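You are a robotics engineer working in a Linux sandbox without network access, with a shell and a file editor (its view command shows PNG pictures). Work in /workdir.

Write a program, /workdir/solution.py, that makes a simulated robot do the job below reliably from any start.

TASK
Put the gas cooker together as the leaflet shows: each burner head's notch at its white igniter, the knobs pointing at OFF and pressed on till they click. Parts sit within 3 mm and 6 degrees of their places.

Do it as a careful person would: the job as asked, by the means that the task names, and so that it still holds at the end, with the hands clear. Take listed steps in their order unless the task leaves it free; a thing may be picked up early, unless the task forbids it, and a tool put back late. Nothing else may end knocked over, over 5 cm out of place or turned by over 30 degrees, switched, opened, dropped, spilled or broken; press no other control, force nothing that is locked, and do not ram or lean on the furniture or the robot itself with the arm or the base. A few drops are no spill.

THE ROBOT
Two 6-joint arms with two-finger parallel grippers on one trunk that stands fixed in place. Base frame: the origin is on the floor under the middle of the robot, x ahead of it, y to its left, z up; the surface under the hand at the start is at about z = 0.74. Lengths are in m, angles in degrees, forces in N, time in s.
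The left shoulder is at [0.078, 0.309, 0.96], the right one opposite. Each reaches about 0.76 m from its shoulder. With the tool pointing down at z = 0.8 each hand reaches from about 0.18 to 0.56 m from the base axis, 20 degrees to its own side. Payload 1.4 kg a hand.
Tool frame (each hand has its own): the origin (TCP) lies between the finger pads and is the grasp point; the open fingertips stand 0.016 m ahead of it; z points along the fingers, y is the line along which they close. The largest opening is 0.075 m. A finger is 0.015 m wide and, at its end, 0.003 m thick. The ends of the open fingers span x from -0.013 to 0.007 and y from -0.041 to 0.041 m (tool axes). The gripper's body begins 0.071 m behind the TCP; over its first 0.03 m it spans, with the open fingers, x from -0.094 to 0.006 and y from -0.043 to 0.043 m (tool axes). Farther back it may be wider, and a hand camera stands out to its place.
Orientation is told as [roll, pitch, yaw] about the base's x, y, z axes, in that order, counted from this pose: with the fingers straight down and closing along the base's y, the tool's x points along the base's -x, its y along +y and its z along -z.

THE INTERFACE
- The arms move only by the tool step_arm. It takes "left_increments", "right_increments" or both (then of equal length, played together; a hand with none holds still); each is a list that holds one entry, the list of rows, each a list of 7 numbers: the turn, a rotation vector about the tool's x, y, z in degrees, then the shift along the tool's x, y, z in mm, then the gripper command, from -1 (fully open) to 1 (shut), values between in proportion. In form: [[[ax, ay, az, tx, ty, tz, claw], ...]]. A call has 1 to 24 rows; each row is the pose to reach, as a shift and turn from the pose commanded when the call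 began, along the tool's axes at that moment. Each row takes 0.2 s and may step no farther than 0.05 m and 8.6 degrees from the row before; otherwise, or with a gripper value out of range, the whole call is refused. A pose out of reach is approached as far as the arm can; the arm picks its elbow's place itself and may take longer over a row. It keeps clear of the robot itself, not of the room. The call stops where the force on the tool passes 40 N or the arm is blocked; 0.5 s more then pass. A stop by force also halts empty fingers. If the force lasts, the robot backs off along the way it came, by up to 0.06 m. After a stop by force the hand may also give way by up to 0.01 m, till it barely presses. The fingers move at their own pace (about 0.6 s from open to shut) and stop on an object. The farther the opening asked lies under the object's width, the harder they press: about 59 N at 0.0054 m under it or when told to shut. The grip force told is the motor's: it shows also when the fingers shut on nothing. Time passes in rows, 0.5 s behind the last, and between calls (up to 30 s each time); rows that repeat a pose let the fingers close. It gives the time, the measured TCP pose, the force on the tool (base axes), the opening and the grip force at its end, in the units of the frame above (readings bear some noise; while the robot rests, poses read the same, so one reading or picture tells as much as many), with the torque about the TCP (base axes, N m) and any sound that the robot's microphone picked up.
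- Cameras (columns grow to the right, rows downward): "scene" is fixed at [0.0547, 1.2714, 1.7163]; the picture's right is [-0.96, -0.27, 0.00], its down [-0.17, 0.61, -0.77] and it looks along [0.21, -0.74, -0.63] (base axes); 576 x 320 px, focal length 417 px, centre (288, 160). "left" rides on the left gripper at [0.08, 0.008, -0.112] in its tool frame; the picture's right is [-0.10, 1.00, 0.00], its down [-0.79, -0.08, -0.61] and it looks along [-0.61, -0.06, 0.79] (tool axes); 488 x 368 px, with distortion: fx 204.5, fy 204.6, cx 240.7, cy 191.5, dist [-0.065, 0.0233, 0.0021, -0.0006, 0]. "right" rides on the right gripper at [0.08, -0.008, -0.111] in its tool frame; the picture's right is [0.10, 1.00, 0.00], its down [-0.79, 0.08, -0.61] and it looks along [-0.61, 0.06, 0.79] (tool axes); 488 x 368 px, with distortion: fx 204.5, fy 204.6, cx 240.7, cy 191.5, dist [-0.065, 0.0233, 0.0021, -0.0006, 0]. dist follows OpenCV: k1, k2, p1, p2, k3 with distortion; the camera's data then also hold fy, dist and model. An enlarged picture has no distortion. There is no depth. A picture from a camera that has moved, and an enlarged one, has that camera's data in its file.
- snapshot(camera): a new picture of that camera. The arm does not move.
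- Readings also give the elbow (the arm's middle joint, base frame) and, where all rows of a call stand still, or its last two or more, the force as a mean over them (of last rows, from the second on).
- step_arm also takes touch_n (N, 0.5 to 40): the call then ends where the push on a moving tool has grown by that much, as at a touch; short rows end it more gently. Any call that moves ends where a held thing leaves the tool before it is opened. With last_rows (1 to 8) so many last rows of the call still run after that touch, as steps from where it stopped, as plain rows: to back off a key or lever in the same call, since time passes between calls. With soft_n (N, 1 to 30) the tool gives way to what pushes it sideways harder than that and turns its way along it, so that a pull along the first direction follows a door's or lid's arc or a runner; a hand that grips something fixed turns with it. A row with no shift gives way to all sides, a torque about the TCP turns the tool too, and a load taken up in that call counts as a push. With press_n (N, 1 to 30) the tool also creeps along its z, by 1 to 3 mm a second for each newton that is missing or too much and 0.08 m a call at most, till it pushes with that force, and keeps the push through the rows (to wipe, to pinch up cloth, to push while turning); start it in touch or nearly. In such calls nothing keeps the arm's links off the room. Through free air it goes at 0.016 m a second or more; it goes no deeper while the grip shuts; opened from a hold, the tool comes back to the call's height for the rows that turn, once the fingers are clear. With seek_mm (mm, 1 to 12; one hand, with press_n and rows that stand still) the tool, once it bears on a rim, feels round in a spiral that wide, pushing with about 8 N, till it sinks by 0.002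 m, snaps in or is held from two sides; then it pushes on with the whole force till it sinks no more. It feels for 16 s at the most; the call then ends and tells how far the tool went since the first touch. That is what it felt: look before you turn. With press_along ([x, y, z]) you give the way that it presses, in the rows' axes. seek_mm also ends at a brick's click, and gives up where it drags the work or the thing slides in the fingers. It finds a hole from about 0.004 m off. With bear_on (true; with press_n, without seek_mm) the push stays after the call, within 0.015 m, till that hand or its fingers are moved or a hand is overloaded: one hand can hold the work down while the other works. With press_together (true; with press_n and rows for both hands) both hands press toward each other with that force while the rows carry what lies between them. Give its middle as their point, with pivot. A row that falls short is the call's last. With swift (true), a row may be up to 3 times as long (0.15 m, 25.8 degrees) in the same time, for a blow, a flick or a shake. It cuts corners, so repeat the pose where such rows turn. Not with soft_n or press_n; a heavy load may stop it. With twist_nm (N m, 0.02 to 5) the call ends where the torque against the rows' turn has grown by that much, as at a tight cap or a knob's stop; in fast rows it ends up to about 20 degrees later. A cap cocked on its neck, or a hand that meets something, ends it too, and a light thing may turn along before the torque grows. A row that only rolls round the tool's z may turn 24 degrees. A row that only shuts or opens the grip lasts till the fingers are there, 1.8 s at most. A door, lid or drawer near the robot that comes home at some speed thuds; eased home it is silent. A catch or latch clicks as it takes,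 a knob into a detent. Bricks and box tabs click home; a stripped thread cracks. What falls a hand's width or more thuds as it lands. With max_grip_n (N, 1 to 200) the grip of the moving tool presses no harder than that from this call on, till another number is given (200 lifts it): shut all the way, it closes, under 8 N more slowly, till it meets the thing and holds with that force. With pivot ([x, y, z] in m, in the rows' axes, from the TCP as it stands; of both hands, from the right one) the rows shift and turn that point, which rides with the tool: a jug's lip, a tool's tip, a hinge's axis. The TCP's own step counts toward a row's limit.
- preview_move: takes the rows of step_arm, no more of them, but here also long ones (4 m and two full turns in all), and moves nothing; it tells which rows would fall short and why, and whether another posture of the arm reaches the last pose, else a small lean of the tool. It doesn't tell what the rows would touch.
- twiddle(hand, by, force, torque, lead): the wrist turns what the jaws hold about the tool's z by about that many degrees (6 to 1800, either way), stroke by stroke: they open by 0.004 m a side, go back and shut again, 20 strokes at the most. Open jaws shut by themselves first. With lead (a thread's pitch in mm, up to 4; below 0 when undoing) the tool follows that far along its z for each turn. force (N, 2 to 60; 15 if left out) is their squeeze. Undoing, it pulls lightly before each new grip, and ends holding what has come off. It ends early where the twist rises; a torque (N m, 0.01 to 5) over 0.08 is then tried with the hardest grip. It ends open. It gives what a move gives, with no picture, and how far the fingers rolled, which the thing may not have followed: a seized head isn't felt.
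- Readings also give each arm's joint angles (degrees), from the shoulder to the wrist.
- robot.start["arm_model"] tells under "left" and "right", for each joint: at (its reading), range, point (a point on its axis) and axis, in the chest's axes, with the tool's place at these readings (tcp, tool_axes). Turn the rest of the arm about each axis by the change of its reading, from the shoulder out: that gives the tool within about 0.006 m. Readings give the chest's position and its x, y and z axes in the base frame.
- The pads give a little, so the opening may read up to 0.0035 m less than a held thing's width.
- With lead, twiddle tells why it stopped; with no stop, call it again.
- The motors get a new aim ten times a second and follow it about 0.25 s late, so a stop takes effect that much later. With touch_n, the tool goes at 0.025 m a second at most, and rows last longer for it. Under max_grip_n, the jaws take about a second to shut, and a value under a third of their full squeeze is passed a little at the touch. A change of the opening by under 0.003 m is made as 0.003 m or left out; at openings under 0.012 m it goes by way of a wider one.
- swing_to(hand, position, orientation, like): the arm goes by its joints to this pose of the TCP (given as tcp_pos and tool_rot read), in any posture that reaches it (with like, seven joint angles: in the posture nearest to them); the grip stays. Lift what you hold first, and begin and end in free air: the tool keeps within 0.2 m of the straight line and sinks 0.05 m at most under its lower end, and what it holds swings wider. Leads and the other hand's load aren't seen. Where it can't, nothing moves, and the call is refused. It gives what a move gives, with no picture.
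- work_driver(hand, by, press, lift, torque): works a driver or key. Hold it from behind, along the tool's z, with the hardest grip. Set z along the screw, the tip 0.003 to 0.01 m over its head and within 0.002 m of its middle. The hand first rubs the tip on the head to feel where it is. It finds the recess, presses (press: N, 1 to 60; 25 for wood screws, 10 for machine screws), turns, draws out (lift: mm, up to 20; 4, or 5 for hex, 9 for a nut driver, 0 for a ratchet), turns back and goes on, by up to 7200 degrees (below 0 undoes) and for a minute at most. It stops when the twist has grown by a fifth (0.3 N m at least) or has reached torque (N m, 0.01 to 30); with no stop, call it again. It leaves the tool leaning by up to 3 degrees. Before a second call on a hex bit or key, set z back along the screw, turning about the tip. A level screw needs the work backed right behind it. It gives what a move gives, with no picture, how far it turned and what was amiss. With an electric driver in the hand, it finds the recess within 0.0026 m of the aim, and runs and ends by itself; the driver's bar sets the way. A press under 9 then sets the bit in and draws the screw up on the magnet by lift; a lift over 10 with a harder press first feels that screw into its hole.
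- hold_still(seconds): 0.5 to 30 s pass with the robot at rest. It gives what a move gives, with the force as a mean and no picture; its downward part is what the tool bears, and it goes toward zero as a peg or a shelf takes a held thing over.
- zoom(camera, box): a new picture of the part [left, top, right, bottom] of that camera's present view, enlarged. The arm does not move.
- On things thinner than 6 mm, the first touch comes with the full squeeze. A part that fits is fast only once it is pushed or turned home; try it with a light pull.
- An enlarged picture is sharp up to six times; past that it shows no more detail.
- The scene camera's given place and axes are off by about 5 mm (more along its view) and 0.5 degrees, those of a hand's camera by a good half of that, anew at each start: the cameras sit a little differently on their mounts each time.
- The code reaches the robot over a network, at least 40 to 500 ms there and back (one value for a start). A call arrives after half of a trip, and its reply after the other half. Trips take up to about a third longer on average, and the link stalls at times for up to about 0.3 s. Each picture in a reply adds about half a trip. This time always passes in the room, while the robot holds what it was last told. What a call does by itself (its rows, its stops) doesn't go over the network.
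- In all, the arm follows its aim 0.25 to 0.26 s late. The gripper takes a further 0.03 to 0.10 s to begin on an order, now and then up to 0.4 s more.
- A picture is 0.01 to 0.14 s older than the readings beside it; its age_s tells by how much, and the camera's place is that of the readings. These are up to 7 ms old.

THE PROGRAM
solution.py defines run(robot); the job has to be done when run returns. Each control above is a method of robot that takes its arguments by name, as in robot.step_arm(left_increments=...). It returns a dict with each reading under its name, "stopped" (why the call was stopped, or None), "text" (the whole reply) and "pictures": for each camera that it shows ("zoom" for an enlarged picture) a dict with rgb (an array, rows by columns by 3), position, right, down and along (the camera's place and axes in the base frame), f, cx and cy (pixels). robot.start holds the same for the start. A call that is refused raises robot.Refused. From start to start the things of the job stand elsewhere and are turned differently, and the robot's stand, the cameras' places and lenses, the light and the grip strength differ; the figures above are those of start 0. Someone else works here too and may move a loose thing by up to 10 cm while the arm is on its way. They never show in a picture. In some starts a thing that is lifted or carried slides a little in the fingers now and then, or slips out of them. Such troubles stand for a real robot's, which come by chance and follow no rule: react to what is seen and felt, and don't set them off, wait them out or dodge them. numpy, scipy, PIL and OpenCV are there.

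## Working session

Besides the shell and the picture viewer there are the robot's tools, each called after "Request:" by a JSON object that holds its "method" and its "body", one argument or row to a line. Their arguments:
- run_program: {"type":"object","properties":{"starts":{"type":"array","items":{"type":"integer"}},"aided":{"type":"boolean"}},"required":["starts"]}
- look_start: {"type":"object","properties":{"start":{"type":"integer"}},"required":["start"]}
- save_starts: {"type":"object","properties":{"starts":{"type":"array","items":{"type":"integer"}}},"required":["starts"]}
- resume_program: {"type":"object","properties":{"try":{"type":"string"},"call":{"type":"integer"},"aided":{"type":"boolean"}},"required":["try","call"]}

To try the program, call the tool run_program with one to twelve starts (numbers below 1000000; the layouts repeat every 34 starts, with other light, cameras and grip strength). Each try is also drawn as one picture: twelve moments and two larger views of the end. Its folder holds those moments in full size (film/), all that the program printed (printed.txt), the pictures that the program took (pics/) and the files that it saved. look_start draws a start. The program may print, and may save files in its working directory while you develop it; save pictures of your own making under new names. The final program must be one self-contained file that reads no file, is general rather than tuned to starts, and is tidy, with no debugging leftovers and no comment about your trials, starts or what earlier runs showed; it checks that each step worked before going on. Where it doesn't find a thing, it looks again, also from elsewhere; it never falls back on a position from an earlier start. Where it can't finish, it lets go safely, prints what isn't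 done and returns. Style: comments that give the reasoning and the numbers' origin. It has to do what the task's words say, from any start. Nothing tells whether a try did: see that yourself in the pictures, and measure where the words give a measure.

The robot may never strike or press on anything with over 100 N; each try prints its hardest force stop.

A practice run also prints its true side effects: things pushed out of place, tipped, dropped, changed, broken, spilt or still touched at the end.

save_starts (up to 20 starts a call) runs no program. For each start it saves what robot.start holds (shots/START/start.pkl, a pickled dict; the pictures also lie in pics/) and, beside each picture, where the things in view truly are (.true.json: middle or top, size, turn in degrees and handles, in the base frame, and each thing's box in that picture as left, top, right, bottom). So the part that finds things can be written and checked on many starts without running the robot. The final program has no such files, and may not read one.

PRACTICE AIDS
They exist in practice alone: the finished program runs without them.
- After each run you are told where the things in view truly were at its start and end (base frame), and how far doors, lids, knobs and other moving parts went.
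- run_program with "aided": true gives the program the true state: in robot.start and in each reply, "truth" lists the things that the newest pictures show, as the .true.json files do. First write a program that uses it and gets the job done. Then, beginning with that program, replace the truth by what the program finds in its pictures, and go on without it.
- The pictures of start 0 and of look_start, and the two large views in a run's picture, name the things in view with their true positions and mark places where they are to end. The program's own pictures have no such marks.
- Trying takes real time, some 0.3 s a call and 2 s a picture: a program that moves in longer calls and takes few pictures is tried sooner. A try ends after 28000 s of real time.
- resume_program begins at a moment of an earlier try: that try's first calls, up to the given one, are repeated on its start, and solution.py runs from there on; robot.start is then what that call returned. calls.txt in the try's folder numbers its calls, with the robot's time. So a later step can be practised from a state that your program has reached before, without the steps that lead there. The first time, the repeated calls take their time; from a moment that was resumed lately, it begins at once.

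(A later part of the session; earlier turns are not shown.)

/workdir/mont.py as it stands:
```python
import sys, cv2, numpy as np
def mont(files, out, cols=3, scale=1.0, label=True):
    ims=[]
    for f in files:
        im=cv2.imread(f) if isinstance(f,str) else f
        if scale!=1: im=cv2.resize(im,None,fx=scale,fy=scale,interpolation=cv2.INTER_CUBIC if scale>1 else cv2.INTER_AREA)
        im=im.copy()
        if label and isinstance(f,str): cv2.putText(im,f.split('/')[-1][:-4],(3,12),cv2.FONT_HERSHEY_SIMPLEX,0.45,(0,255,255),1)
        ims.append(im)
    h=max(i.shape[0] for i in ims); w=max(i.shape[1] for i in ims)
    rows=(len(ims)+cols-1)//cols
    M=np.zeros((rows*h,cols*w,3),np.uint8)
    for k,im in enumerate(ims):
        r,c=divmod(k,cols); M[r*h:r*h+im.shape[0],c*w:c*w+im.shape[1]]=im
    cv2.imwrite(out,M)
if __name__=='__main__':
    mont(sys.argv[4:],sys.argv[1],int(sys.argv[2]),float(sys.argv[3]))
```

Request:
{"method": "run_program", "body": {
  "starts": [230,231,232,233,234,235,236,237,238,239,240,241]
}}

```text
start 230: the program ran to its end; ended at 640 s after 551 calls; force stops 0; side effects: none; picture: runs/051_start230/film.png
truly, at the start (base frame, m): gas cooker middle [0.501, 0.187, 0.786], turned -92.0 degrees; burner tray middle [0.365, 0.72, 0.747], turned -74.0 degrees; large burner head middle [0.365, -0.119, 0.753], turned -153.0 degrees; brass flame ring middle [0.31, 0.057, 0.747], turned -88.0 degrees; large burner cap middle [0.315, 0.387, 0.747], turned -95.0 degrees; pan support middle [0.551, 0.523, 0.77], turned -9.0 degrees; burner tray middle [0.396, -0.311, 0.747], turned -92.0 degrees; small burner head middle [0.277, 0.464, 0.753], turned -87.0 degrees; small burner cap middle [0.286, 0.136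, 0.747], turned -99.0 degrees; pan support middle [0.596, -0.195, 0.77], turned 136.0 degrees; control knob middle [0.275, 0.223, 0.75], turned -82.0 degrees; control knob middle [0.299, 0.285, 0.75], turned 6.0 degrees
truly, at the end (base frame, m): gas cooker middle [0.501, 0.187, 0.786], turned -92.0 degrees; burner tray middle [0.541, 0.298, 0.809], turned -138.0 degrees; large burner head middle [0.542, 0.298, 0.823], turned -93.0 degrees; brass flame ring middle [0.542, 0.297, 0.837], turned -70.0 degrees; large burner cap middle [0.542, 0.297, 0.846], turned -87.0 degrees; pan support middle [0.541, 0.299, 0.832], turned -92.0 degrees; burner tray middle [0.532, 0.094, 0.809], turned -46.0 degrees; small burner head middle [0.533, 0.094, 0.823], turned -93.0 degrees; small burner cap middle [0.533, 0.095, 0.837], turned -62.0 degrees; pan support middle [0.531, 0.093, 0.832], turned 178.0 degrees; control knob middle [0.41, 0.156, 0.816], turned -92.0 degrees
The cooker is put together.

start 231: the program ran to its end; ended at 552 s after 475 calls; force stops 0; side effects: none; picture: runs/051_start231/film.png
truly, at the start (base frame, m): gas cooker middle [0.507, 0.218, 0.786], turned -78.0 degrees; burner tray middle [0.365, 0.689, 0.747], turned -92.0 degrees; large burner head middle [0.281, -0.007, 0.753], turned 62.0 degrees; brass flame ring middle [0.265, 0.102, 0.747], turned -101.0 degrees; large burner cap middle [0.28, 0.455, 0.747], turned -107.0 degrees; pan support middle [0.603, 0.604, 0.77], turned 170.0 degrees; burner tray middle [0.364, -0.207, 0.747], turned 4.0 degrees; small burner head middle [0.425, 0.512, 0.753], turned 57.0 degrees; small burner cap middle [0.257, 0.203, 0.747], turned -92.0 degrees; pan support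 middle [0.56, -0.181, 0.77], turned -96.0 degrees; control knob middle [0.227, 0.265, 0.75], turned -104.0 degrees; control knob middle [0.297, 0.329, 0.75], turned -92.0 degrees
truly, at the end (base frame, m): gas cooker middle [0.507, 0.218, 0.786], turned -78.0 degrees; burner tray middle [0.518, 0.336, 0.809], turned -139.0 degrees; large burner head middle [0.518, 0.336, 0.823], turned -78.0 degrees; brass flame ring middle [0.518, 0.336, 0.837], turned -48.0 degrees; large burner cap middle [0.518, 0.336, 0.846], turned -165.0 degrees; pan support middle [0.518, 0.338, 0.832], turned 102.0 degrees; burner tray middle [0.561, 0.137, 0.809], turned 104.0 degrees; small burner head middle [0.561, 0.137, 0.823], turned -77.0 degrees; small burner cap middle [0.561, 0.136, 0.837], turned -40.0 degrees; pan support middle [0.56, 0.137, 0.832], turned -78.0 degrees; control knob middle [0.407, 0.255, 0.816], turned -79.0 degrees; control knob middle [0.427, 0.165, 0.816], turned -77.0 degrees
The cooker is put together.

start 232: the program ran to its end; ended at 660 s after 532 calls; force stops 0; side effects: none; picture: runs/051_start232/film.png
truly, at the start (base frame, m): gas cooker middle [0.542, 0.133, 0.786], turned -88.0 degrees; burner tray middle [0.266, 0.574, 0.747], turned 91.0 degrees; large burner head middle [0.335, -0.033, 0.753], turned 122.0 degrees; brass flame ring middle [0.253, 0.061, 0.747], turned -96.0 degrees; large burner cap middle [0.319, 0.324, 0.747], turned 138.0 degrees; pan support middle [0.525, 0.524, 0.77], turned 156.0 degrees; burner tray middle [0.345, -0.2, 0.747], turned -61.0 degrees; small burner head middle [0.306, 0.412, 0.753], turned -116.0 degrees; small burner cap middle [0.346, 0.193, 0.747], turned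 103.0 degrees; pan support middle [0.555, -0.267, 0.77], turned -53.0 degrees; control knob middle [0.274, 0.165, 0.75], turned 34.0 degrees; control knob middle [0.265, 0.233, 0.75], turned 18.0 degrees
truly, at the end (base frame, m): gas cooker middle [0.542, 0.133, 0.786], turned -88.0 degrees; burner tray middle [0.573, 0.248, 0.809], turned 73.0 degrees; large burner head middle [0.573, 0.247, 0.823], turned -87.0 degrees; brass flame ring middle [0.574, 0.247, 0.837], turned -34.0 degrees; large burner cap middle [0.573, 0.246, 0.846], turned 161.0 degrees; pan support middle [0.574, 0.247, 0.832], turned 93.0 degrees; burner tray middle [0.581, 0.043, 0.809], turned -66.0 degrees; small burner head middle [0.582, 0.044, 0.823], turned -87.0 degrees; small burner cap middle [0.582, 0.044, 0.837], turned 95.0 degrees; pan support middle [0.581, 0.042, 0.832], turned 2.0 degrees; control knob middle [0.454, 0.094, 0.816], turned -87.0 degrees; control knob middle [0.45, 0.186, 0.816], turned -88.0 degrees
Trying anew, as a move ended early: stopped in row 9 (right hand): the held thing left the tool; the commanded pose is now the measured one.
The cooker is put together.

start 233: the program ran to its end; ended at 558 s after 507 calls; force stops 0; side effects: none; picture: runs/051_start233/film.png
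truly, at the start (base frame, m): gas cooker middle [0.517, 0.189, 0.786], turned -90.0 degrees; burner tray middle [0.385, 0.586, 0.747], turned 167.0 degrees; large burner head middle [0.461, -0.102, 0.753], turned 140.0 degrees; brass flame ring middle [0.315, -0.03, 0.747], turned 173.0 degrees; large burner cap middle [0.697, 0.484, 0.747], turned -98.0 degrees; pan support middle [0.566, 0.696, 0.77], turned 1.0 degrees; burner tray middle [0.41, -0.257, 0.747], turned 11.0 degrees; small burner head middle [0.425, 0.448, 0.753], turned -132.0 degrees; small burner cap middle [0.309, 0.076, 0.747], turned -96.0 degrees; pan support middle [0.612, -0.273, 0.77], turned 36.0 degrees; control knob middle [0.334, 0.195, 0.75], turned -111.0 degrees; control knob middle [0.328, 0.359, 0.75], turned -168.0 degrees
truly, at the end (base frame, m): gas cooker middle [0.517, 0.189, 0.786], turned -90.0 degrees; burner tray middle [0.552, 0.302, 0.809], turned 127.0 degrees; large burner head middle [0.552, 0.302, 0.823], turned -89.0 degrees; brass flame ring middle [0.552, 0.302, 0.837], turned -138.0 degrees; large burner cap middle [0.552, 0.302, 0.846], turned -118.0 degrees; pan support middle [0.552, 0.301, 0.832], turned 0.0 degrees; burner tray middle [0.552, 0.098, 0.809], turned 51.0 degrees; small burner head middle [0.553, 0.098, 0.823], turned -90.0 degrees; small burner cap middle [0.553, 0.098, 0.837], turned -77.0 degrees; pan support middle [0.551, 0.097, 0.832], turned 90.0 degrees; control knob middle [0.427, 0.246, 0.816], turned -90.0 degrees
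The cooker is put together.

start 234: the program ran to its end; ended at 715 s after 498 calls; force stops 0; side effects: none; picture: runs/051_start234/film.png
truly, at the start (base frame, m): gas cooker middle [0.494, 0.111, 0.786], turned -94.0 degrees; burner tray middle [0.359, 0.649, 0.747], turned -53.0 degrees; large burner head middle [0.266, -0.081, 0.753], turned -128.0 degrees; brass flame ring middle [0.306, 0.057, 0.747], turned -90.0 degrees; large burner cap middle [0.295, 0.312, 0.747], turned -57.0 degrees; pan support middle [0.681, 0.519, 0.77], turned 53.0 degrees; burner tray middle [0.353, -0.223, 0.747], turned 89.0 degrees; small burner head middle [0.437, 0.436, 0.753], turned 166.0 degrees; small burner cap middle [0.24, 0.444, 0.747], turned 130.0 degrees; pan support middle [0.598, -0.27, 0.77], turned 108.0 degrees; control knob middle [0.255, 0.15, 0.75], turned 137.0 degrees; control knob middle [0.255, 0.215, 0.75], turned 175.0 degrees
truly, at the end (base frame, m): gas cooker middle [0.494, 0.111, 0.786], turned -94.0 degrees; burner tray middle [0.538, 0.222, 0.809], turned -111.0 degrees; large burner head middle [0.538, 0.221, 0.823], turned -94.0 degrees; pan support middle [0.536, 0.222, 0.832], turned -4.0 degrees; burner tray middle [0.523, 0.018, 0.809], turned 144.0 degrees; small burner head middle [0.524, 0.019, 0.823], turned -93.0 degrees; small burner cap middle [0.523, 0.019, 0.837], turned 12.0 degrees; pan support middle [0.522, 0.017, 0.832], turned 176.0 degrees; control knob middle [0.402, 0.083, 0.816], turned -94.0 degrees
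The cooker is put together.

start 235: the program ran to its end; ended at 619 s after 511 calls; force stops 0; side effects: none; picture: runs/051_start235/film.png
truly, at the start (base frame, m): gas cooker middle [0.605, 0.116, 0.786], turned -81.0 degrees; burner tray middle [0.432, 0.571, 0.747], turned -90.0 degrees; large burner head middle [0.387, -0.075, 0.753], turned -10.0 degrees; brass flame ring middle [0.392, 0.022, 0.747], turned -114.0 degrees; large burner cap middle [0.394, 0.32, 0.747], turned -176.0 degrees; pan support middle [0.646, 0.464, 0.77], turned 82.0 degrees; burner tray middle [0.459, -0.235, 0.747], turned 1.0 degrees; small burner head middle [0.378, 0.428, 0.753], turned -130.0 degrees; small burner cap middle [0.33, 0.154, 0.747], turned 92.0 degrees; pan support middle [0.712, -0.266, 0.77], turned -114.0 degrees; control knob middle [0.396, 0.163, 0.75], turned -62.0 degrees; control knob middle [0.382, 0.243, 0.75], turned -67.0 degrees
truly, at the end (base frame, m): gas cooker middle [0.605, 0.116, 0.786], turned -81.0 degrees; burner tray middle [0.623, 0.234, 0.809], turned -128.0 degrees; large burner head middle [0.623, 0.233, 0.823], turned -82.0 degrees; brass flame ring middle [0.623, 0.233, 0.837], turned -84.0 degrees; large burner cap middle [0.623, 0.233, 0.846], turned 177.0 degrees; pan support middle [0.621, 0.234, 0.832], turned 9.0 degrees; burner tray middle [0.654, 0.031, 0.809], turned 14.0 degrees; small burner head middle [0.655, 0.031, 0.823], turned -81.0 degrees; small burner cap middle [0.655, 0.031, 0.837], turned 112.0 degrees; pan support middle [0.654, 0.03, 0.832], turned -81.0 degrees; control knob middle [0.522, 0.067, 0.816], turned -81.0 degrees; control knob middle [0.508, 0.158, 0.816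], turned -81.0 degrees
The cooker is put together.

start 236: the program ran to its end; ended at 596 s after 549 calls; force stops 0; side effects: none; picture: runs/051_start236/film.png
truly, at the start (base frame, m): gas cooker middle [0.553, 0.166, 0.786], turned -91.0 degrees; burner tray middle [0.391, 0.545, 0.747], turned -165.0 degrees; large burner head middle [0.393, -0.12, 0.753], turned 71.0 degrees; brass flame ring middle [0.322, -0.015, 0.747], turned -108.0 degrees; large burner cap middle [0.309, 0.329, 0.747], turned 13.0 degrees; pan support middle [0.588, 0.619, 0.77], turned -109.0 degrees; burner tray middle [0.405, -0.291, 0.747], turned 39.0 degrees; small burner head middle [0.377, 0.42, 0.753], turned 101.0 degrees; small burner cap middle [0.374, 0.158, 0.747], turned -101.0 degrees; pan support middle [0.677, -0.22, 0.77], turned 161.0 degrees; control knob middle [0.31, 0.137, 0.75], turned -81.0 degrees; control knob middle [0.329, 0.237, 0.75], turned -42.0 degrees
truly, at the end (base frame, m): gas cooker middle [0.553, 0.166, 0.786], turned -91.0 degrees; burner tray middle [0.59, 0.279, 0.809], turned 156.0 degrees; large burner head middle [0.59, 0.278, 0.823], turned -91.0 degrees; brass flame ring middle [0.591, 0.278, 0.837], turned -64.0 degrees; large burner cap middle [0.59, 0.278, 0.846], turned -49.0 degrees; pan support middle [0.59, 0.279, 0.832], turned 179.0 degrees; burner tray middle [0.587, 0.074, 0.809], turned 157.0 degrees; small burner head middle [0.588, 0.074, 0.823], turned -91.0 degrees; small burner cap middle [0.589, 0.074, 0.837], turned -102.0 degrees; pan support middle [0.586, 0.073, 0.832], turned 179.0 degrees; control knob middle [0.463, 0.132, 0.816], turned -92.0 degrees; control knob middle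 [0.464, 0.224, 0.816], turned -91.0 degrees
The cooker is put together.

start 237: the program ran to its end; ended at 657 s after 501 calls; force stops 0; side effects: none; picture: runs/051_start237/film.png
truly, at the start (base frame, m): gas cooker middle [0.51, 0.182, 0.786], turned -82.0 degrees; burner tray middle [0.306, 0.6, 0.747], turned -179.0 degrees; large burner head middle [0.326, -0.095, 0.753], turned 7.0 degrees; brass flame ring middle [0.272, 0.037, 0.747], turned -81.0 degrees; large burner cap middle [0.248, 0.476, 0.747], turned 164.0 degrees; pan support middle [0.567, 0.542, 0.77], turned -78.0 degrees; burner tray middle [0.338, -0.275, 0.747], turned -100.0 degrees; small burner head middle [0.437, 0.474, 0.753], turned 104.0 degrees; small burner cap middle [0.278, 0.12, 0.747], turned -98.0 degrees; pan support middle [0.52, -0.217, 0.77], turned 179.0 degrees; control knob middle [0.293, 0.244, 0.75], turned -131.0 degrees; control knob middle [0.271, 0.373, 0.75], turned -102.0 degrees
truly, at the end (base frame, m): gas cooker middle [0.51, 0.182, 0.786], turned -82.0 degrees; burner tray middle [0.529, 0.299, 0.809], turned 127.0 degrees; large burner head middle [0.53, 0.298, 0.823], turned -82.0 degrees; brass flame ring middle [0.53, 0.298, 0.837], turned 8.0 degrees; large burner cap middle [0.53, 0.299, 0.846], turned 102.0 degrees; pan support middle [0.528, 0.299, 0.832], turned -172.0 degrees; burner tray middle [0.557, 0.096, 0.809], turned 9.0 degrees; small burner head middle [0.558, 0.097, 0.823], turned -82.0 degrees; small burner cap middle [0.558, 0.097, 0.837], turned -60.0 degrees; pan support middle [0.557, 0.095, 0.832], turned -172.0 degrees
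The cooker is put together.

start 238: the program ran to its end; ended at 621 s after 524 calls; force stops 0; side effects: none; picture: runs/051_start238/film.png
truly, at the start (base frame, m): gas cooker middle [0.512, 0.129, 0.786], turned -101.0 degrees; burner tray middle [0.295, 0.553, 0.747], turned -137.0 degrees; large burner head middle [0.272, -0.114, 0.753], turned -117.0 degrees; brass flame ring middle [0.277, -0.035, 0.747], turned -90.0 degrees; large burner cap middle [0.27, 0.253, 0.747], turned -93.0 degrees; pan support middle [0.496, 0.476, 0.77], turned 101.0 degrees; burner tray middle [0.375, -0.297, 0.747], turned -141.0 degrees; small burner head middle [0.281, 0.382, 0.753], turned -9.0 degrees; small burner cap middle [0.297, 0.036, 0.747], turned -89.0 degrees; pan support middle [0.615, -0.28, 0.77], turned -69.0 degrees; control knob middle [0.248, 0.106, 0.75], turned -120.0 degrees; control knob middle [0.284, 0.175, 0.75], turned -53.0 degrees
truly, at the end (base frame, m): gas cooker middle [0.512, 0.129, 0.786], turned -101.0 degrees; burner tray middle [0.569, 0.233, 0.809], turned -119.0 degrees; large burner head middle [0.57, 0.233, 0.823], turned -100.0 degrees; brass flame ring middle [0.57, 0.233, 0.837], turned -31.0 degrees; large burner cap middle [0.57, 0.233, 0.846], turned -96.0 degrees; pan support middle [0.568, 0.233, 0.832], turned 79.0 degrees; burner tray middle [0.53, 0.033, 0.809], turned -24.0 degrees; small burner head middle [0.53, 0.032, 0.823], turned -101.0 degrees; small burner cap middle [0.531, 0.032, 0.837], turned -70.0 degrees; pan support middle [0.528, 0.033, 0.832], turned -10.0 degrees; control knob middle [0.435, 0.203, 0.816], turned -102.0 degrees
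Trying anew, as a move ended early: stopped in row 12 (left hand): the held thing left the tool; the commanded pose is now the measured one.
The cooker is put together.

start 239: the program ran to its end; ended at 633 s after 511 calls; force stops 0; side effects: none; picture: runs/051_start239/film.png
truly, at the start (base frame, m): gas cooker middle [0.469, 0.169, 0.786], turned -86.0 degrees; burner tray middle [0.433, 0.576, 0.747], turned -82.0 degrees; large burner head middle [0.267, -0.051, 0.753], turned -166.0 degrees; brass flame ring middle [0.277, 0.065, 0.747], turned -90.0 degrees; large burner cap middle [0.47, 0.442, 0.747], turned 85.0 degrees; pan support middle [0.647, 0.617, 0.77], turned 169.0 degrees; burner tray middle [0.349, -0.228, 0.747], turned 126.0 degrees; small burner head middle [0.272, 0.395, 0.753], turned 176.0 degrees; small burner cap middle [0.261, 0.139, 0.747], turned -87.0 degrees; pan support middle [0.549, -0.156, 0.77], turned 172.0 degrees; control knob middle [0.265, 0.202, 0.75], turned -85.0 degrees; control knob middle [0.247, 0.26, 0.75], turned 86.0 degrees
truly, at the end (base frame, m): gas cooker middle [0.469, 0.169, 0.786], turned -86.0 degrees; burner tray middle [0.496, 0.284, 0.809], turned -125.0 degrees; large burner head middle [0.497, 0.284, 0.823], turned -86.0 degrees; brass flame ring middle [0.497, 0.284, 0.837], turned -4.0 degrees; large burner cap middle [0.497, 0.284, 0.846], turned 39.0 degrees; pan support middle [0.496, 0.285, 0.832], turned 94.0 degrees; burner tray middle [0.511, 0.08, 0.809], turned -118.0 degrees; small burner head middle [0.511, 0.081, 0.823], turned -86.0 degrees; small burner cap middle [0.511, 0.081, 0.837], turned -41.0 degrees; pan support middle [0.511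, 0.079, 0.832], turned -176.0 degrees; control knob middle [0.382, 0.128, 0.816], turned -86.0 degrees; control knob middle [0.375, 0.219, 0.816], turned -86.0 degrees
The cooker is put together.

start 240: the program ran to its end; ended at 723 s after 543 calls; force stops 0; side effects: none; picture: runs/051_start240/film.png
truly, at the start (base frame, m): gas cooker middle [0.559, 0.215, 0.786], turned -91.0 degrees; burner tray middle [0.386, 0.592, 0.747], turned 164.0 degrees; large burner head middle [0.31, -0.032, 0.753], turned 10.0 degrees; brass flame ring middle [0.325, 0.053, 0.747], turned 177.0 degrees; large burner cap middle [0.366, 0.431, 0.747], turned 173.0 degrees; pan support middle [0.596, 0.623, 0.77], turned 95.0 degrees; burner tray middle [0.449, -0.191, 0.747], turned -144.0 degrees; small burner head middle [0.335, 0.324, 0.753], turned 102.0 degrees; small burner cap middle [0.354, 0.132, 0.747], turned -100.0 degrees; pan support middle [0.674, -0.151, 0.77], turned 50.0 degrees; control knob middle [0.348, 0.202, 0.75], turned 95.0 degrees; control knob middle [0.374, 0.259, 0.75], turned 179.0 degrees
truly, at the end (base frame, m): gas cooker middle [0.559, 0.215, 0.786], turned -91.0 degrees; burner tray middle [0.597, 0.327, 0.809], turned 135.0 degrees; large burner head middle [0.597, 0.327, 0.823], turned -92.0 degrees; brass flame ring middle [0.596, 0.328, 0.837], turned -145.0 degrees; large burner cap middle [0.597, 0.327, 0.846], turned 152.0 degrees; pan support middle [0.596, 0.326, 0.832], turned 89.0 degrees; burner tray middle [0.592, 0.123, 0.809], turned -121.0 degrees; small burner head middle [0.593, 0.124, 0.823], turned -91.0 degrees; small burner cap middle [0.593, 0.123, 0.837], turned -90.0 degrees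; pan support middle [0.592, 0.122, 0.832], turned 88.0 degrees; control knob middle [0.468, 0.182, 0.816], turned -92.0 degrees; control knob middle [0.47, 0.274, 0.816], turned -91.0 degrees
Trying anew, as something keeps the hand from the large head.
The cooker is put together.

start 241: the program ran to its end; ended at 796 s after 586 calls; force stops 0; side effects: none; picture: runs/051_start241/film.png
truly, at the start (base frame, m): gas cooker middle [0.594, 0.104, 0.786], turned -90.0 degrees; burner tray middle [0.412, 0.508, 0.747], turned -174.0 degrees; large burner head middle [0.56, -0.171, 0.753], turned -3.0 degrees; brass flame ring middle [0.416, -0.051, 0.747], turned 7.0 degrees; large burner cap middle [0.388, 0.242, 0.747], turned -85.0 degrees; pan support middle [0.623, 0.478, 0.77], turned 46.0 degrees; burner tray middle [0.395, -0.37, 0.747], turned -4.0 degrees; small burner head middle [0.366, 0.366, 0.753], turned -74.0 degrees; small burner cap middle [0.409, 0.033, 0.747], turned -91.0 degrees; pan support middle [0.575, -0.391, 0.77], turned -13.0 degrees; control knob middle [0.411, 0.099, 0.75], turned -115.0 degrees; control knob middle [0.404, 0.173, 0.75], turned 92.0 degrees
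truly, at the end (base frame, m): gas cooker middle [0.594, 0.104, 0.786], turned -90.0 degrees; burner tray middle [0.629, 0.218, 0.809], turned 137.0 degrees; large burner head middle [0.63, 0.217, 0.823], turned -90.0 degrees; brass flame ring middle [0.629, 0.217, 0.837], turned 25.0 degrees; large burner cap middle [0.629, 0.217, 0.846], turned -84.0 degrees; pan support middle [0.628, 0.218, 0.832], turned 0.0 degrees; burner tray middle [0.63, 0.013, 0.809], turned 115.0 degrees; small burner head middle [0.631, 0.013, 0.823], turned -89.0 degrees; small burner cap middle [0.631, 0.013, 0.837], turned -77.0 degrees; pan support middle [0.63, 0.012, 0.832], turned 91.0 degrees
The cooker is put together.
```

```bash
cd /workdir && cat tmp/hid.py && ls runs/051_start234 runs/051_start234/film && ls runs/051_start234/pics | tail -8
```

```text
"""hid.py RUN cx cy yaw kind : measure parts of a kind on the check pictures (zoom followed by a full view, open hand)"""
from seat import *
import glob
run=sys.argv[1];c=tuple(map(float,sys.argv[2:5]));kind={k.name:k for k in KINDS}[sys.argv[5]];last=int(sys.argv[6]) if len(sys.argv)>6 else 150
zs=sorted(int(os.path.basename(f).split('_')[0]) for f in glob.glob('/workdir/runs/%s/pics/*_zoom.png'%run))
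ims=[]
for n in zs:
    if n<zs[-1]-last or n+2 in zs and n+4 not in zs and 0: continue
    if full(run,n+1) is None or (n+2 in zs and full(run,n+3) is None): continue     # a fitting look is followed by the dial's zoom
    z=pic(run,'%03d_zoom'%n)
    for st in STEPS:
        for k,(x,y) in st:
            if k is not kind: continue
            seat=flat(x*MM,y*MM,k.seated,k.yaw);P=inverse(z.told)@flat(c[0],c[1],HOB,c[2]*DEG)@seat
            if np.linalg.norm(z.project(P[None,:3,3])[0]-z.size/2)>230 or z.focal[0]<(600 if k is KNOB else 300): continue
            z,s=cooker_in(run,n,c,(k,(x,y)))
            others=[(sh,s.place@T,-.3*MM) for sh,T in stack((k,(x,y)))][:1]
            seen=locate(z,k,s.place@seat,[3*MM,3*MM,.5*MM,.1*DEG,.1*DEG,7*DEG],others,.008,tries=1)
            m=between(seat,inverse(s.place)@seen.place)
            if seen.quality>.5:
                print(n,(x,y),'cq%.2f q%.2f k%.2f'%(s.quality,seen.quality,seen.keyed),(m[:3]/MM).round(1),'turn %.1f'%(m[5]/DEG))
                ims.append(ov(z,k.members,seen.place,others,'%s %d %s'%(run,n,(x,y)),1))
if ims: cv2.imwrite('tmp/h_%s.png'%run,np.hstack(ims[-2:]))
runs/051_start234:
calls.txt
film
film.png
pics
printed.txt
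solution.py

runs/051_start234/film:
00_0s.png
01_37s.png
02_63s.png
03_100s.png
04_125s.png
05_180s.png
06_224s.png
07_313s.png
08_386s.png
09_540s.png
10_632s.png
11_715s.png
543_zoom.json
543_zoom.png
544_left.json
544_left.png
546_zoom.json
546_zoom.png
547_left.json
547_left.png
```

View /workdir/runs/051_start234/film.png

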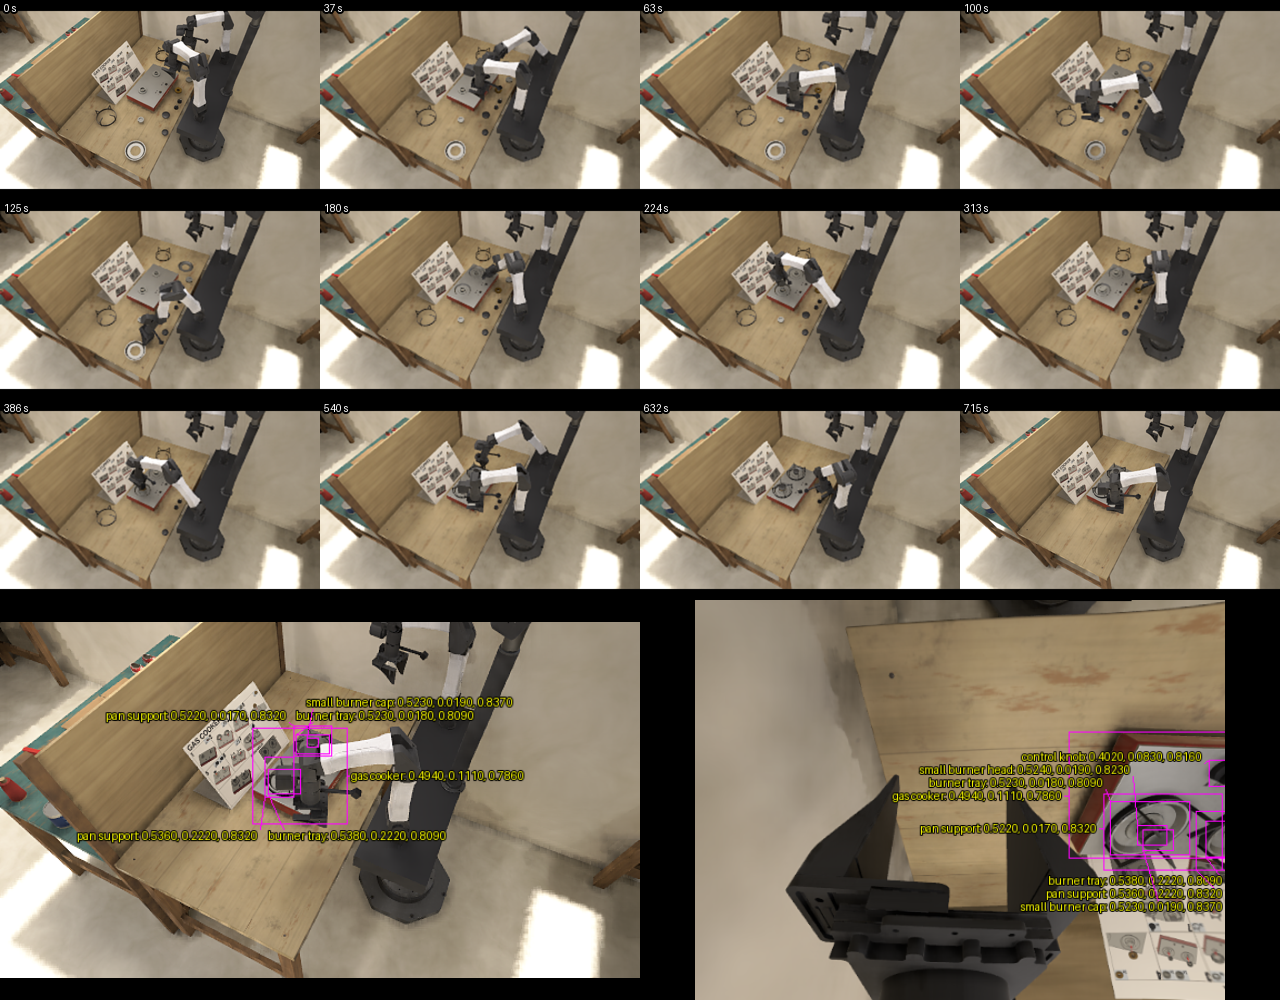

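```bash
cd /workdir && cat src/i_job.py
```

```text
# ---------------------------------------------------------------- the job

MOST_TURN = 4.2 * DEG                                   # the task's 6 degrees, less the measurement's error


@contextmanager
def shunning(arm, T):
    """If the work at this tool pose goes wrong, the next plan avoids it.  A slip says nothing against it."""
    try:
        yield
    except Trouble as trouble:
        if "left the tool" not in str(trouble):
            arm.shunned.append(T)
        raise


class Fitting:
    """Steers the part in the fingers onto its seat, with a look after each move."""

    def __init__(self, eyes, arm, seat):
        self.eyes, self.arm, self.seat, self.kind = eyes, arm, seat, arm.load.kind
        self.shift = 0.0                                # of the aim, along the line of sight
        self.offset = np.zeros(3)                       # of a spindle from where the cooker's pose has it
        self.look()

    def look(self):
        """Measure the seat's pose, and how far the part is beside it, over it and turned from it."""
        eyes, arm = self.eyes, self.arm
        ahead = turn_z(math.atan2(arm.eye[1, 2], arm.eye[0, 2]))[:, 0]
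        home = eyes.see_cooker(arm, [eyes.see_load(arm)]) @ self.seat
        if not arm.load.grasp.fits(arm.width):
            raise Trouble(f"the {self.kind.name} has slid to another hold")
        if self.kind is KNOB:
            self.offset = eyes.see_dial(arm, raised(home, -KNOB.seated), self.offset)
        self.home = shifted(home, self.offset + self.shift * ahead)
        miss = between(self.home, arm.tool @ arm.load.held)
        self.aside, self.height, self.twist = np.linalg.norm(miss[:2]), miss[2], abs(miss[5]) * bool(self.kind.folds)

    def goal(self, height):
        return self.arm.load_to(raised(self.home, height))

    def lower_to(self, *heights, speed=0.025, free=False):
        self.arm.move(*map(self.goal, heights), speed=speed, free=free)
        self.look()

    def attempt(self, shift, rubbing):
        """Line the part up just over its seat, bring it in and push it home; False if it stays on the rim."""
        arm, kind, entry = self.arm, self.kind, self.kind.entry
        if shift != self.shift:
            self.shift = shift
            self.look()
        for _ in range(3):
            if self.aside < kind.slack and self.height > entry + 0.5 * MM:
                break
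            if self.height < entry + 0.5 * MM:          # it may be in touch, and would drag what is under it round
                arm.follow([arm.joints_near(raised(arm.tool, entry + 0.014 - self.height))], 0.04)
                self.look()
            self.lower_to(entry + 0.004, speed=0.04, free=self.height > entry + 2 * MM)
        self.lower_to(entry - 0.005)
        if rubbing and self.height > entry - 2 * MM:
            arm.rub(self.goal(min(self.height, entry)), 2.8 * MM)
            self.look()
        for _ in range(2):
            on_rim = self.height > (entry - MM if rubbing or self.aside > 2 * MM else entry + 2 * MM)
            if arm.latched or on_rim or (self.height < 2.5 * MM and self.twist < 1.5 * DEG):
                break
            arm.press(4 if kind.rim else 1.5, self.goal(-2 * MM))   # a wide part would tip in the fingers
            self.look()
        down = self.height < max(3.2 * MM, entry / 2)
        if kind is not KNOB:
            return down
        for force in (16, 24, 30, 34):                  # such fits take 5 to 25 N, and the joints keep back some
            if down and self.twist < 3 * DEG and not arm.latched:
                arm.press(force, self.goal(0))
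                if not arm.latched:
                    self.look()
        return arm.latched


class Job:
    def __init__(self, robot):
        self.world = World(robot)
        self.eyes = Eyes(robot, self.world)
        self.faults = []                                # what is amiss and cannot be mended

    def look_round(self):
        """Calibrate both hands on their fingers and on the cooker, and find all parts."""
        world, eyes = self.world, self.eyes
        mounted = {}
        for arm in world.arms:
            rest(world, arm)
            mounted[arm] = eyes.set_mount(arm)
        eyes.find_cooker()
        middle = world.cooker[:3, 3]
        for arm in sorted(world.arms, key=lambda a: a is not world.nearest_arm(middle)):
            for swivel, height in ((0, HIGH_UP), (0.5, HIGH_UP - 0.05), (-0.5, HIGH_UP - 0.05)):
                with suppress(Trouble):                 # not every view is within both arms' reach
                    eyes.face(arm, middle, height, swivel)
                    mounted[arm] = mounted[arm] or eyes.set_mount(arm)
                    eyes.see_cooker(arm)
        eyes.survey(arm.tool[:3, 3] * (0.5, 1, 1))
        world.note_ground()

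    # ------------------------------------------------------------ taking and leaving

    def over(self, arm, T, part):
        """The pose some way over T that leaves the wide open hand 12 mm of room and the part in its sight."""
        points, obstacles = hand_points(OPEN), self.world.obstacles()
        options = [arm.tool_at(arm.joints_near(raised(T, height))) for height in np.arange(0.04, 0.15, 0.01)]
        return max(options, key=lambda P: (min(0.012, clearance(carried(P, points), obstacles)),
                                           min(0.8, in_sight(part, P @ arm.mount))))

    def pick(self, part, arm, grasp):
        """Take the part; False if it is no longer where the plan had it."""
        world, eyes, kind = self.world, self.eyes, part.kind
        planned, turn_known = part.place, part.turn_known
        arm.opening = OPEN
        travel(world, arm, self.over(arm, grasp.tool(planned @ grasp.swing, kind.way_off(grasp)), part))
        place = planned
        for closer in (False, True):
            if in_sight(part, arm.eye) > 0.4:           # else the last look has to do
                place = eyes.see_part(arm, part, 0.008 if closer else 0.02)
            if place is None:
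                world.lose(part, doubted=True)
                return False
            if turn_known and not part.turn_known and not closer:
                return False
            if grasp.back is None and place[:3, 2] @ planned[:3, 2] > math.cos(10 * DEG):
                # The hand keeps its attitude over a tumbled part, as it has little room there.
                place = shifted(planned, carried(place - planned, kind.rim * UP))
            change = between(planned, place)
            if np.linalg.norm(change[:3]) > 0.02 or np.linalg.norm(change[3:]) > 10 * DEG:
                return False
            T, poised = (grasp.tool(place @ grasp.swing, off) for off in (0, kind.way_off(grasp)))
            if not closer:
                arm.set_fingers(grasp.opening)
                if BODY.gaps(carried(T, hand_points(OPEN))).min() < 0.035 and not arm.may_go(poised, T):
                    raise Trouble("the robot's body is in the way")
                arm.move(raised(poised, 0.015), poised)
        for _ in range(3):                              # the joints stick and slip by a millimetre or two
            arm.move(T, speed=0.04, free=False)
            if np.linalg.norm(between(T, arm.tool)[:3]) < 2 * MM:
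                break
        if np.linalg.norm(between(T, arm.tool)[:3]) > 6 * MM:   # shutting the fingers now would lever at things
            world.shaken = True
            arm.move(poised, speed=0.04, free=False)
            raise Trouble(f"something keeps the hand from the {kind.name}")
        part.held, part.grasp = inverse(arm.tool) @ place @ grasp.swing, grasp
        arm.hold(part)
        arm.set_fingers(0)
        if not grasp.fits(arm.width):
            self.let_go(arm)
            if place is planned or planned[2, 3] != TABLE:      # it was never in sight, or may be no part at all
                world.lose(part, doubted=True)
            raise Trouble(f"the fingers missed the {kind.name}")
        arm.move(raised(arm.tool, 0.015), speed=0.05)
        with suppress(Trouble):                         # it is measured again before it is put anywhere
            eyes.see_load(arm)
        return True

    def let_go(self, arm):
        """Open the fingers and draw them off the part."""
        part, grasp = arm.load, arm.load.grasp
        part.place, part.held = arm.tool @ part.held, None
        arm.hold(None)
        arm.set_fingers(grasp.opening)
        T = grasp.tool(arm.tool @ inverse(grasp.place), part.kind.way_off(grasp))
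        arm.move(arm.tool_at(arm.joints_near(T)), speed=0.06, free=False)

    def put_down(self, arm, spot=None):
        """Set the part down on the table, at this pose or else where it comes handy."""
        world, part = self.world, arm.load
        if spot is None:
            spots = free_spots(world, part, arm, [arm])[:3] + [part.place[:3, 3]] * int(part.place[2, 3] == TABLE)
            grasp = Grasp(inverse(part.held), part.grasp.back, 0, part.grasp.span, part.grasp.opening)
            _, spot = landing(world, arm, part, grasp, spots)
            if spot is None:
                raise Trouble(f"there is no place to put the {part.kind.name} down")
        travel(world, arm, raised(spot, 0.02) @ inverse(part.held))
        with suppress(Trouble):                         # the table needs no exact aim
            self.eyes.see_load(arm)
        arm.move(arm.load_to(raised(spot, -3 * MM)), speed=0.04, free=False)
        self.let_go(arm)
        part.place = spot
        if tilt_of(spot) > DEG:                         # it topples from there
            world.lose(part)

    def recover(self, arm):
        """After a mishap: put down what the fingers still hold, or note that it has fallen."""
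        part = arm.load
        if part is None:
            return
        arm.set_fingers(0)
        if arm.width > MM:
            return self.put_down(arm)
        part.place, part.held = arm.tool @ part.held, None
        arm.hold(None)
        self.world.lose(part)

    # ------------------------------------------------------------ putting on

    def put_on(self, arm, seat):
        """Steer the part in the fingers onto its seat and let go of it there."""
        world, part = self.world, arm.load
        travel(world, arm, raised(world.cooker @ seat, part.kind.hover) @ inverse(part.held))
        world.shaken, shaken = True, world.shaken       # a fitting that fails may well have moved something
        fitting = Fitting(self.eyes, arm, seat)
        fitting.lower_to(part.kind.hover - 0.008, part.kind.entry + 0.006, speed=0.06, free=True)
        # The camera is least sure along its line of sight, so later attempts aim a little nearer and farther.
        # Rubbing on a head rolls it round in its cup, so what goes on a head relies on its chamfer at first.
        if not any(fitting.attempt(shift * MM, rubbing=k > 3 or part.kind not in ON_HEAD)
                   for k, shift in enumerate((0, 0, 1.3, -1.3, 0, 2.2, -2.2))):
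            raise Trouble(f"the {part.kind.name} does not go on")
        part.home, part.seat, world.shaken = seat, seat, shaken
        self.let_go(arm)
        arm.follow([arm.joints_near(self.over(arm, raised(arm.tool, -0.015), part))])
        arm.set_fingers(OPEN)

    def is_home(self, part, found):
        """Judge a sighting of a part that should be on its seat, and note it if it is good."""
        if found is None:
            return False
        miss = between(part.home, found)
        # The task allows 3 mm.  A part that lies level and about that near is in its recess, with under 2 mm of play.
        if np.linalg.norm(miss[:3]) > 3.2 * MM or tilt_of(found) > 2.5 * DEG or abs(miss[5]) > MOST_TURN:
            return False
        part.seat = part.home @ flat(*miss[:2] * 0.7, 0, miss[5])
        return True

    def sightings(self, part, aslant=False):
        """Look at a part that should be on its seat from up to three sides, one after the other."""
        place = self.world.where(part)[:3, 3]
        arm = self.world.nearest_arm(place)
        for swivel in (0, 0.5, -0.5):
            with suppress(Trouble):                     # not every view is within reach
                self.eyes.face(arm, place, HOB + 0.11, swivel, aslant)
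                yield self.eyes.see_seated(arm, part)

    def examine(self, part, found=None):
        """Look at a part till it is seen to be home; else note that it is not."""
        looked = False
        for seen in self.sightings(part):
            if self.is_home(part, seen):
                return True
            found, looked = found if seen is None else seen, True
        if found is not None or (looked and not self.world.over(part)):
            self.world.unseat(part, found)
        return False

    def examine_covered(self, head):
        """A head may roll in its cup under what goes on it; note it as not home if its flame slots show that."""
        top, rolled = max(self.world.covers(head), key=lambda p: p.kind.seated), None
        for seen in self.sightings(top, aslant=True):
            angle = None if seen is None or head.picture is None else turn_by_slots(head, top)
            if angle is not None:
                if abs(angle) < MOST_TURN:
                    return True
                rolled = head.home @ flat(0, 0, 0, angle)
        if rolled is not None:
            self.world.unseat(head, rolled)
        return rolled is None

    def check(self, arm, part):
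        """See that the part just put on has stayed there."""
        found = None
        with suppress(Trouble):
            found = self.eyes.see_seated(arm, part)
        if part.kind is KNOB and arm.latched:           # so it is on its spindle, too fast to be turned or drawn off
            turns = (yaw_of(seen) for seen in chain([found], self.sightings(part)) if seen is not None)
            if not any(abs(yaw) < 5 * DEG for yaw in turns):
                self.faults.append("A knob has clicked on, but it is not seen to point at OFF.")
        elif not self.is_home(part, found) and not self.examine(part, found):
            raise Trouble(f"the {part.kind.name} is not seen on its seat")
        elif part.kind in HEADS:                        # a picture of its slots, for when its notch is hidden
            any(self.is_home(part, seen) for seen in self.sightings(part, aslant=True))
        for head in self.world.seated():
            if part in self.world.covers(head) and not self.examine_covered(head):
                raise Trouble(f"the {head.kind.name} has rolled under the {part.kind.name}")

    def inspect(self):
        """Look once more at the parts that can be seen, which a hand or a falling part may have touched."""
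        world = self.world
        for part in sorted(world.parts, key=lambda p: (KINDS.index(p.kind), world.where(p)[1, 3]), reverse=True):
            if part.seat is not None and part.kind is not KNOB:
                if part.kind is TRAY or all(p.kind is SUPPORT for p in world.over(part)):
                    self.examine(part)
                elif world.covers(part):
                    self.examine_covered(part)
                if part.seat is None:                   # it hides what is under it till it has been cleared away
                    return
        world.shaken = False

    def hunt(self):
        """Find the parts that were lost.  One that was let fall over its seat may have dropped right in."""
        world, near = self.world, self.world.losses[-1]
        for kind, seat in self.open_seats():
            gap = np.linalg.norm(((world.cooker @ seat)[:3, 3] - near)[:2])
            if kind in self.eyes.missing() and kind is not KNOB and gap < 0.04:
                part = Part(kind, None)
                part.home = part.seat = seat
                world.parts.append(part)
                self.examine(part)
                break
        if self.eyes.missing():
            self.eyes.survey(near)

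    # ------------------------------------------------------------ the whole

    def open_seats(self):
        """The seats that are still empty, in the leaflet's order, and within a step from left to right."""
        world, seats = self.world, []
        for step in STEPS:
            jobs = [(kind, flat(x * MM, y * MM, kind.seated, kind.yaw)) for kind, (x, y) in step]
            seats += sorted(jobs, key=lambda job: -(world.cooker @ job[1])[1, 3])
        return [(kind, seat) for kind, seat in seats
                if not any(p.kind is kind and np.linalg.norm((p.seat - seat)[:3, 3]) < 0.01 for p in world.seated())]

    def carry(self, part, seat):
        """Bring the part one stage nearer to its seat or, without one, off the cooker."""
        world = self.world
        plan = make_plan(world, part, seat if part.turn_known else None)    # on a free spot its turn will show
        arm, grasp = plan.arm, plan.grasp
        if arm is None:
            world.lose(part, doubted=True)              # it may have been misjudged
            failure = Stuck if count_near(world.losses, world.losses[-1]) > 3 else Trouble
            raise failure(f"neither hand can get at the {part.kind.name}")
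        with shunning(arm, grasp.tool(part.place @ grasp.swing)):
            if not self.pick(part, arm, grasp):
                return
        if plan.seat is None:
            return self.put_down(arm, plan.spot)
        with shunning(arm, grasp.tool(world.cooker @ plan.seat)):
            self.put_on(arm, plan.seat)
            self.check(arm, part)
        for arm in world.arms:
            arm.shunned.clear()

    def advance(self):
        """Do what is next; False when nothing is left to do."""
        world = self.world
        for arm in world.arms:
            self.recover(arm)
        if self.eyes.missing():
            self.hunt()
        strays = [p for p in world.loose() if world.over_cooker(p.place[:3, 3])]
        if strays:
            self.carry(max(strays, key=lambda p: carried(p.place, p.kind.points)[:, 2].max()), None)
        elif world.shaken or not self.open_seats():
            self.inspect()
        else:
            kind, seat = self.open_seats()[0]
            # The left one of two like parts goes to the left seat, which is served first.
            self.carry(max((p for p in world.loose() if p.kind is kind), key=lambda p: p.place[1, 3]), seat)
            return True
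        return bool(self.open_seats())

    def assemble(self):
        fewest, tries = len(WANTED), 0
        while tries < 24:                               # taking a burner apart and redoing it takes some 14 stages
            try:
                if not self.advance():
                    return
            except Trouble as trouble:
                print(f"Trying anew, as {trouble}.")
            left = len(self.open_seats())
            fewest, tries = min(fewest, left), 0 if left < fewest else tries + 1
        raise Stuck("a step fails again and again")

    def finish(self):
        """Leave nothing in the fingers, and the hands clear."""
        for arm in self.world.arms:
            with suppress(Trouble):
                self.recover(arm)
            if arm.load:
                with suppress(Trouble):                 # as a last resort, straight down till it touches
                    arm.send([arm.joints_near(raised(arm.tool, -k * 0.01))
                              for k in range(1, int((arm.tool[2, 3] - TABLE) / 0.01))], touch_n=10)
                with suppress(Trouble):
                    self.let_go(arm)
            with suppress(Trouble):
                rest(self.world, arm)


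def run(robot):
    job = Job(robot)
    try:
        job.look_round()
        job.assemble()
    except (Stuck, Trouble, robot.Refused) as trouble:
        print(f"Stopped, as {trouble}.")
    job.finish()
    undone = job.faults + [f"Not put on: {kind.name}." for kind, _ in job.open_seats()]
    print("\n".join(undone) or "The cooker is put together.")
```

```bash
cd /workdir && export PYTHONPATH=$PYTHONPATH:tmp:. && 
( python tmp/hid.py 051_start230 0.501 0.187 -92 knob 150; echo ---233; python tmp/hid.py 051_start233 0.517 0.189 -90 knob 150; echo ---234; python tmp/hid.py 051_start234 0.494 0.111 -94 knob 150 ) > tmp/hidA.txt 2>&1 &
cd /workdir && export PYTHONPATH=$PYTHONPATH:tmp:. && 
( echo ---237; python tmp/hid.py 051_start237 0.51 0.182 -82 knob 150; echo ---238; python tmp/hid.py 051_start238 0.512 0.129 -101 knob 150; echo ---241; python tmp/hid.py 051_start241 0.594 0.104 -90 knob 150 ) > tmp/hidB.txt 2>&1; wait; cat tmp/hidA.txt tmp/hidB.txt
```

```text
516 (-46.0, -86.5) cq0.27 q0.90 k0.94 [ 1.4  1.2 -0. ] turn 0.1
571 (46.0, -86.5) cq0.30 q0.79 k0.86 [-1.7 -0.2 -0.7] turn -0.3
---233
486 (-46.0, -86.5) cq0.27 q0.91 k0.95 [-0.3  0.6  0.3] turn 0.3
525 (46.0, -86.5) cq0.45 q0.86 k0.92 [-1.   0.6  0.5] turn 0.5
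---234
482 (-46.0, -86.5) cq0.28 q0.87 k0.87 [-0.5  2.1 -0.1] turn -0.3
521 (46.0, -86.5) cq0.34 q0.89 k0.92 [-1.3  0.6  0.2] turn 0.7
---237
478 (-46.0, -86.5) cq0.28 q0.89 k0.94 [-0.4  1.4  0.3] turn -1.0
520 (46.0, -86.5) cq0.36 q0.85 k0.89 [-1.6  1.  -0.7] turn -0.4
---238
484 (-46.0, -86.5) cq0.25 q0.84 k0.92 [-0.7  1.3 -0.4] turn -0.2
544 (46.0, -86.5) cq0.38 q0.76 k0.80 [-0.   0.9  1. ] turn -1.7
---241
573 (-46.0, -86.5) cq0.36 q0.73 k0.84 [-1.5  0.6 -0.4] turn 1.1
610 (46.0, -86.5) cq0.42 q0.89 k0.93 [-1.9  1.4 -0.7] turn 0.3
```

```bash
cd /workdir && head -5 runs/051_start234/calls.txt | cut -c1-250; grep -il click runs/051_start*/calls.txt | head; python mont.py tmp/m.png 3 0.6 tmp/h_051_start230.png tmp/h_051_start233.png tmp/h_051_start234.png tmp/h_051_start237.png tmp/h_051_start238.png tmp/h_051_start241.png; export PYTHONPATH=$PYTHONPATH:tmp:.; python tmp/hid.py 051_start234 0.494 0.111 -94 "large cap" 60; grep -n "def rest" -A22 src/*.py | cut -c1-170
```

```text
1 0.9 s swing_to
2 2.8 s step_arm
3 3.2 s snapshot
4 3.8 s zoom
5 4.3 s zoom
524 (-102.0, 39.5) cq0.51 q0.73 k0.00 [ 0.7  1.4 -0.3] turn 0.0
533 (-102.0, 39.5) cq0.45 q0.76 k0.00 [ 0.8  1.3 -0.6] turn -0.0
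540 (-102.0, 39.5) cq0.42 q0.74 k0.00 [ 0.7  1.2 -0.3] turn -0.0
543 (-102.0, 39.5) cq0.50 q0.75 k0.00 [ 0.8  1.5 -0.6] turn -0.0
src/g_plan.py:225:def rest(world, arm):
src/g_plan.py-226-    T = world.parking(arm)
src/g_plan.py-227-    if np.linalg.norm(arm.tool[:3, 3] - T[:3, 3]) > 0.04:
src/g_plan.py-228-        arm.follow(find_way(world, arm, T), 0.25)
src/g_plan.py-229-
src/g_plan.py-230-
src/g_plan.py-231-def travel(world, arm, goal):
src/g_plan.py-232-    rest(world, world.other(arm))
src/g_plan.py-233-    arm.follow(find_way(world, arm, goal), 0.15 if arm.load else 0.25)
src/g_plan.py-234-
src/g_plan.py-235-
```

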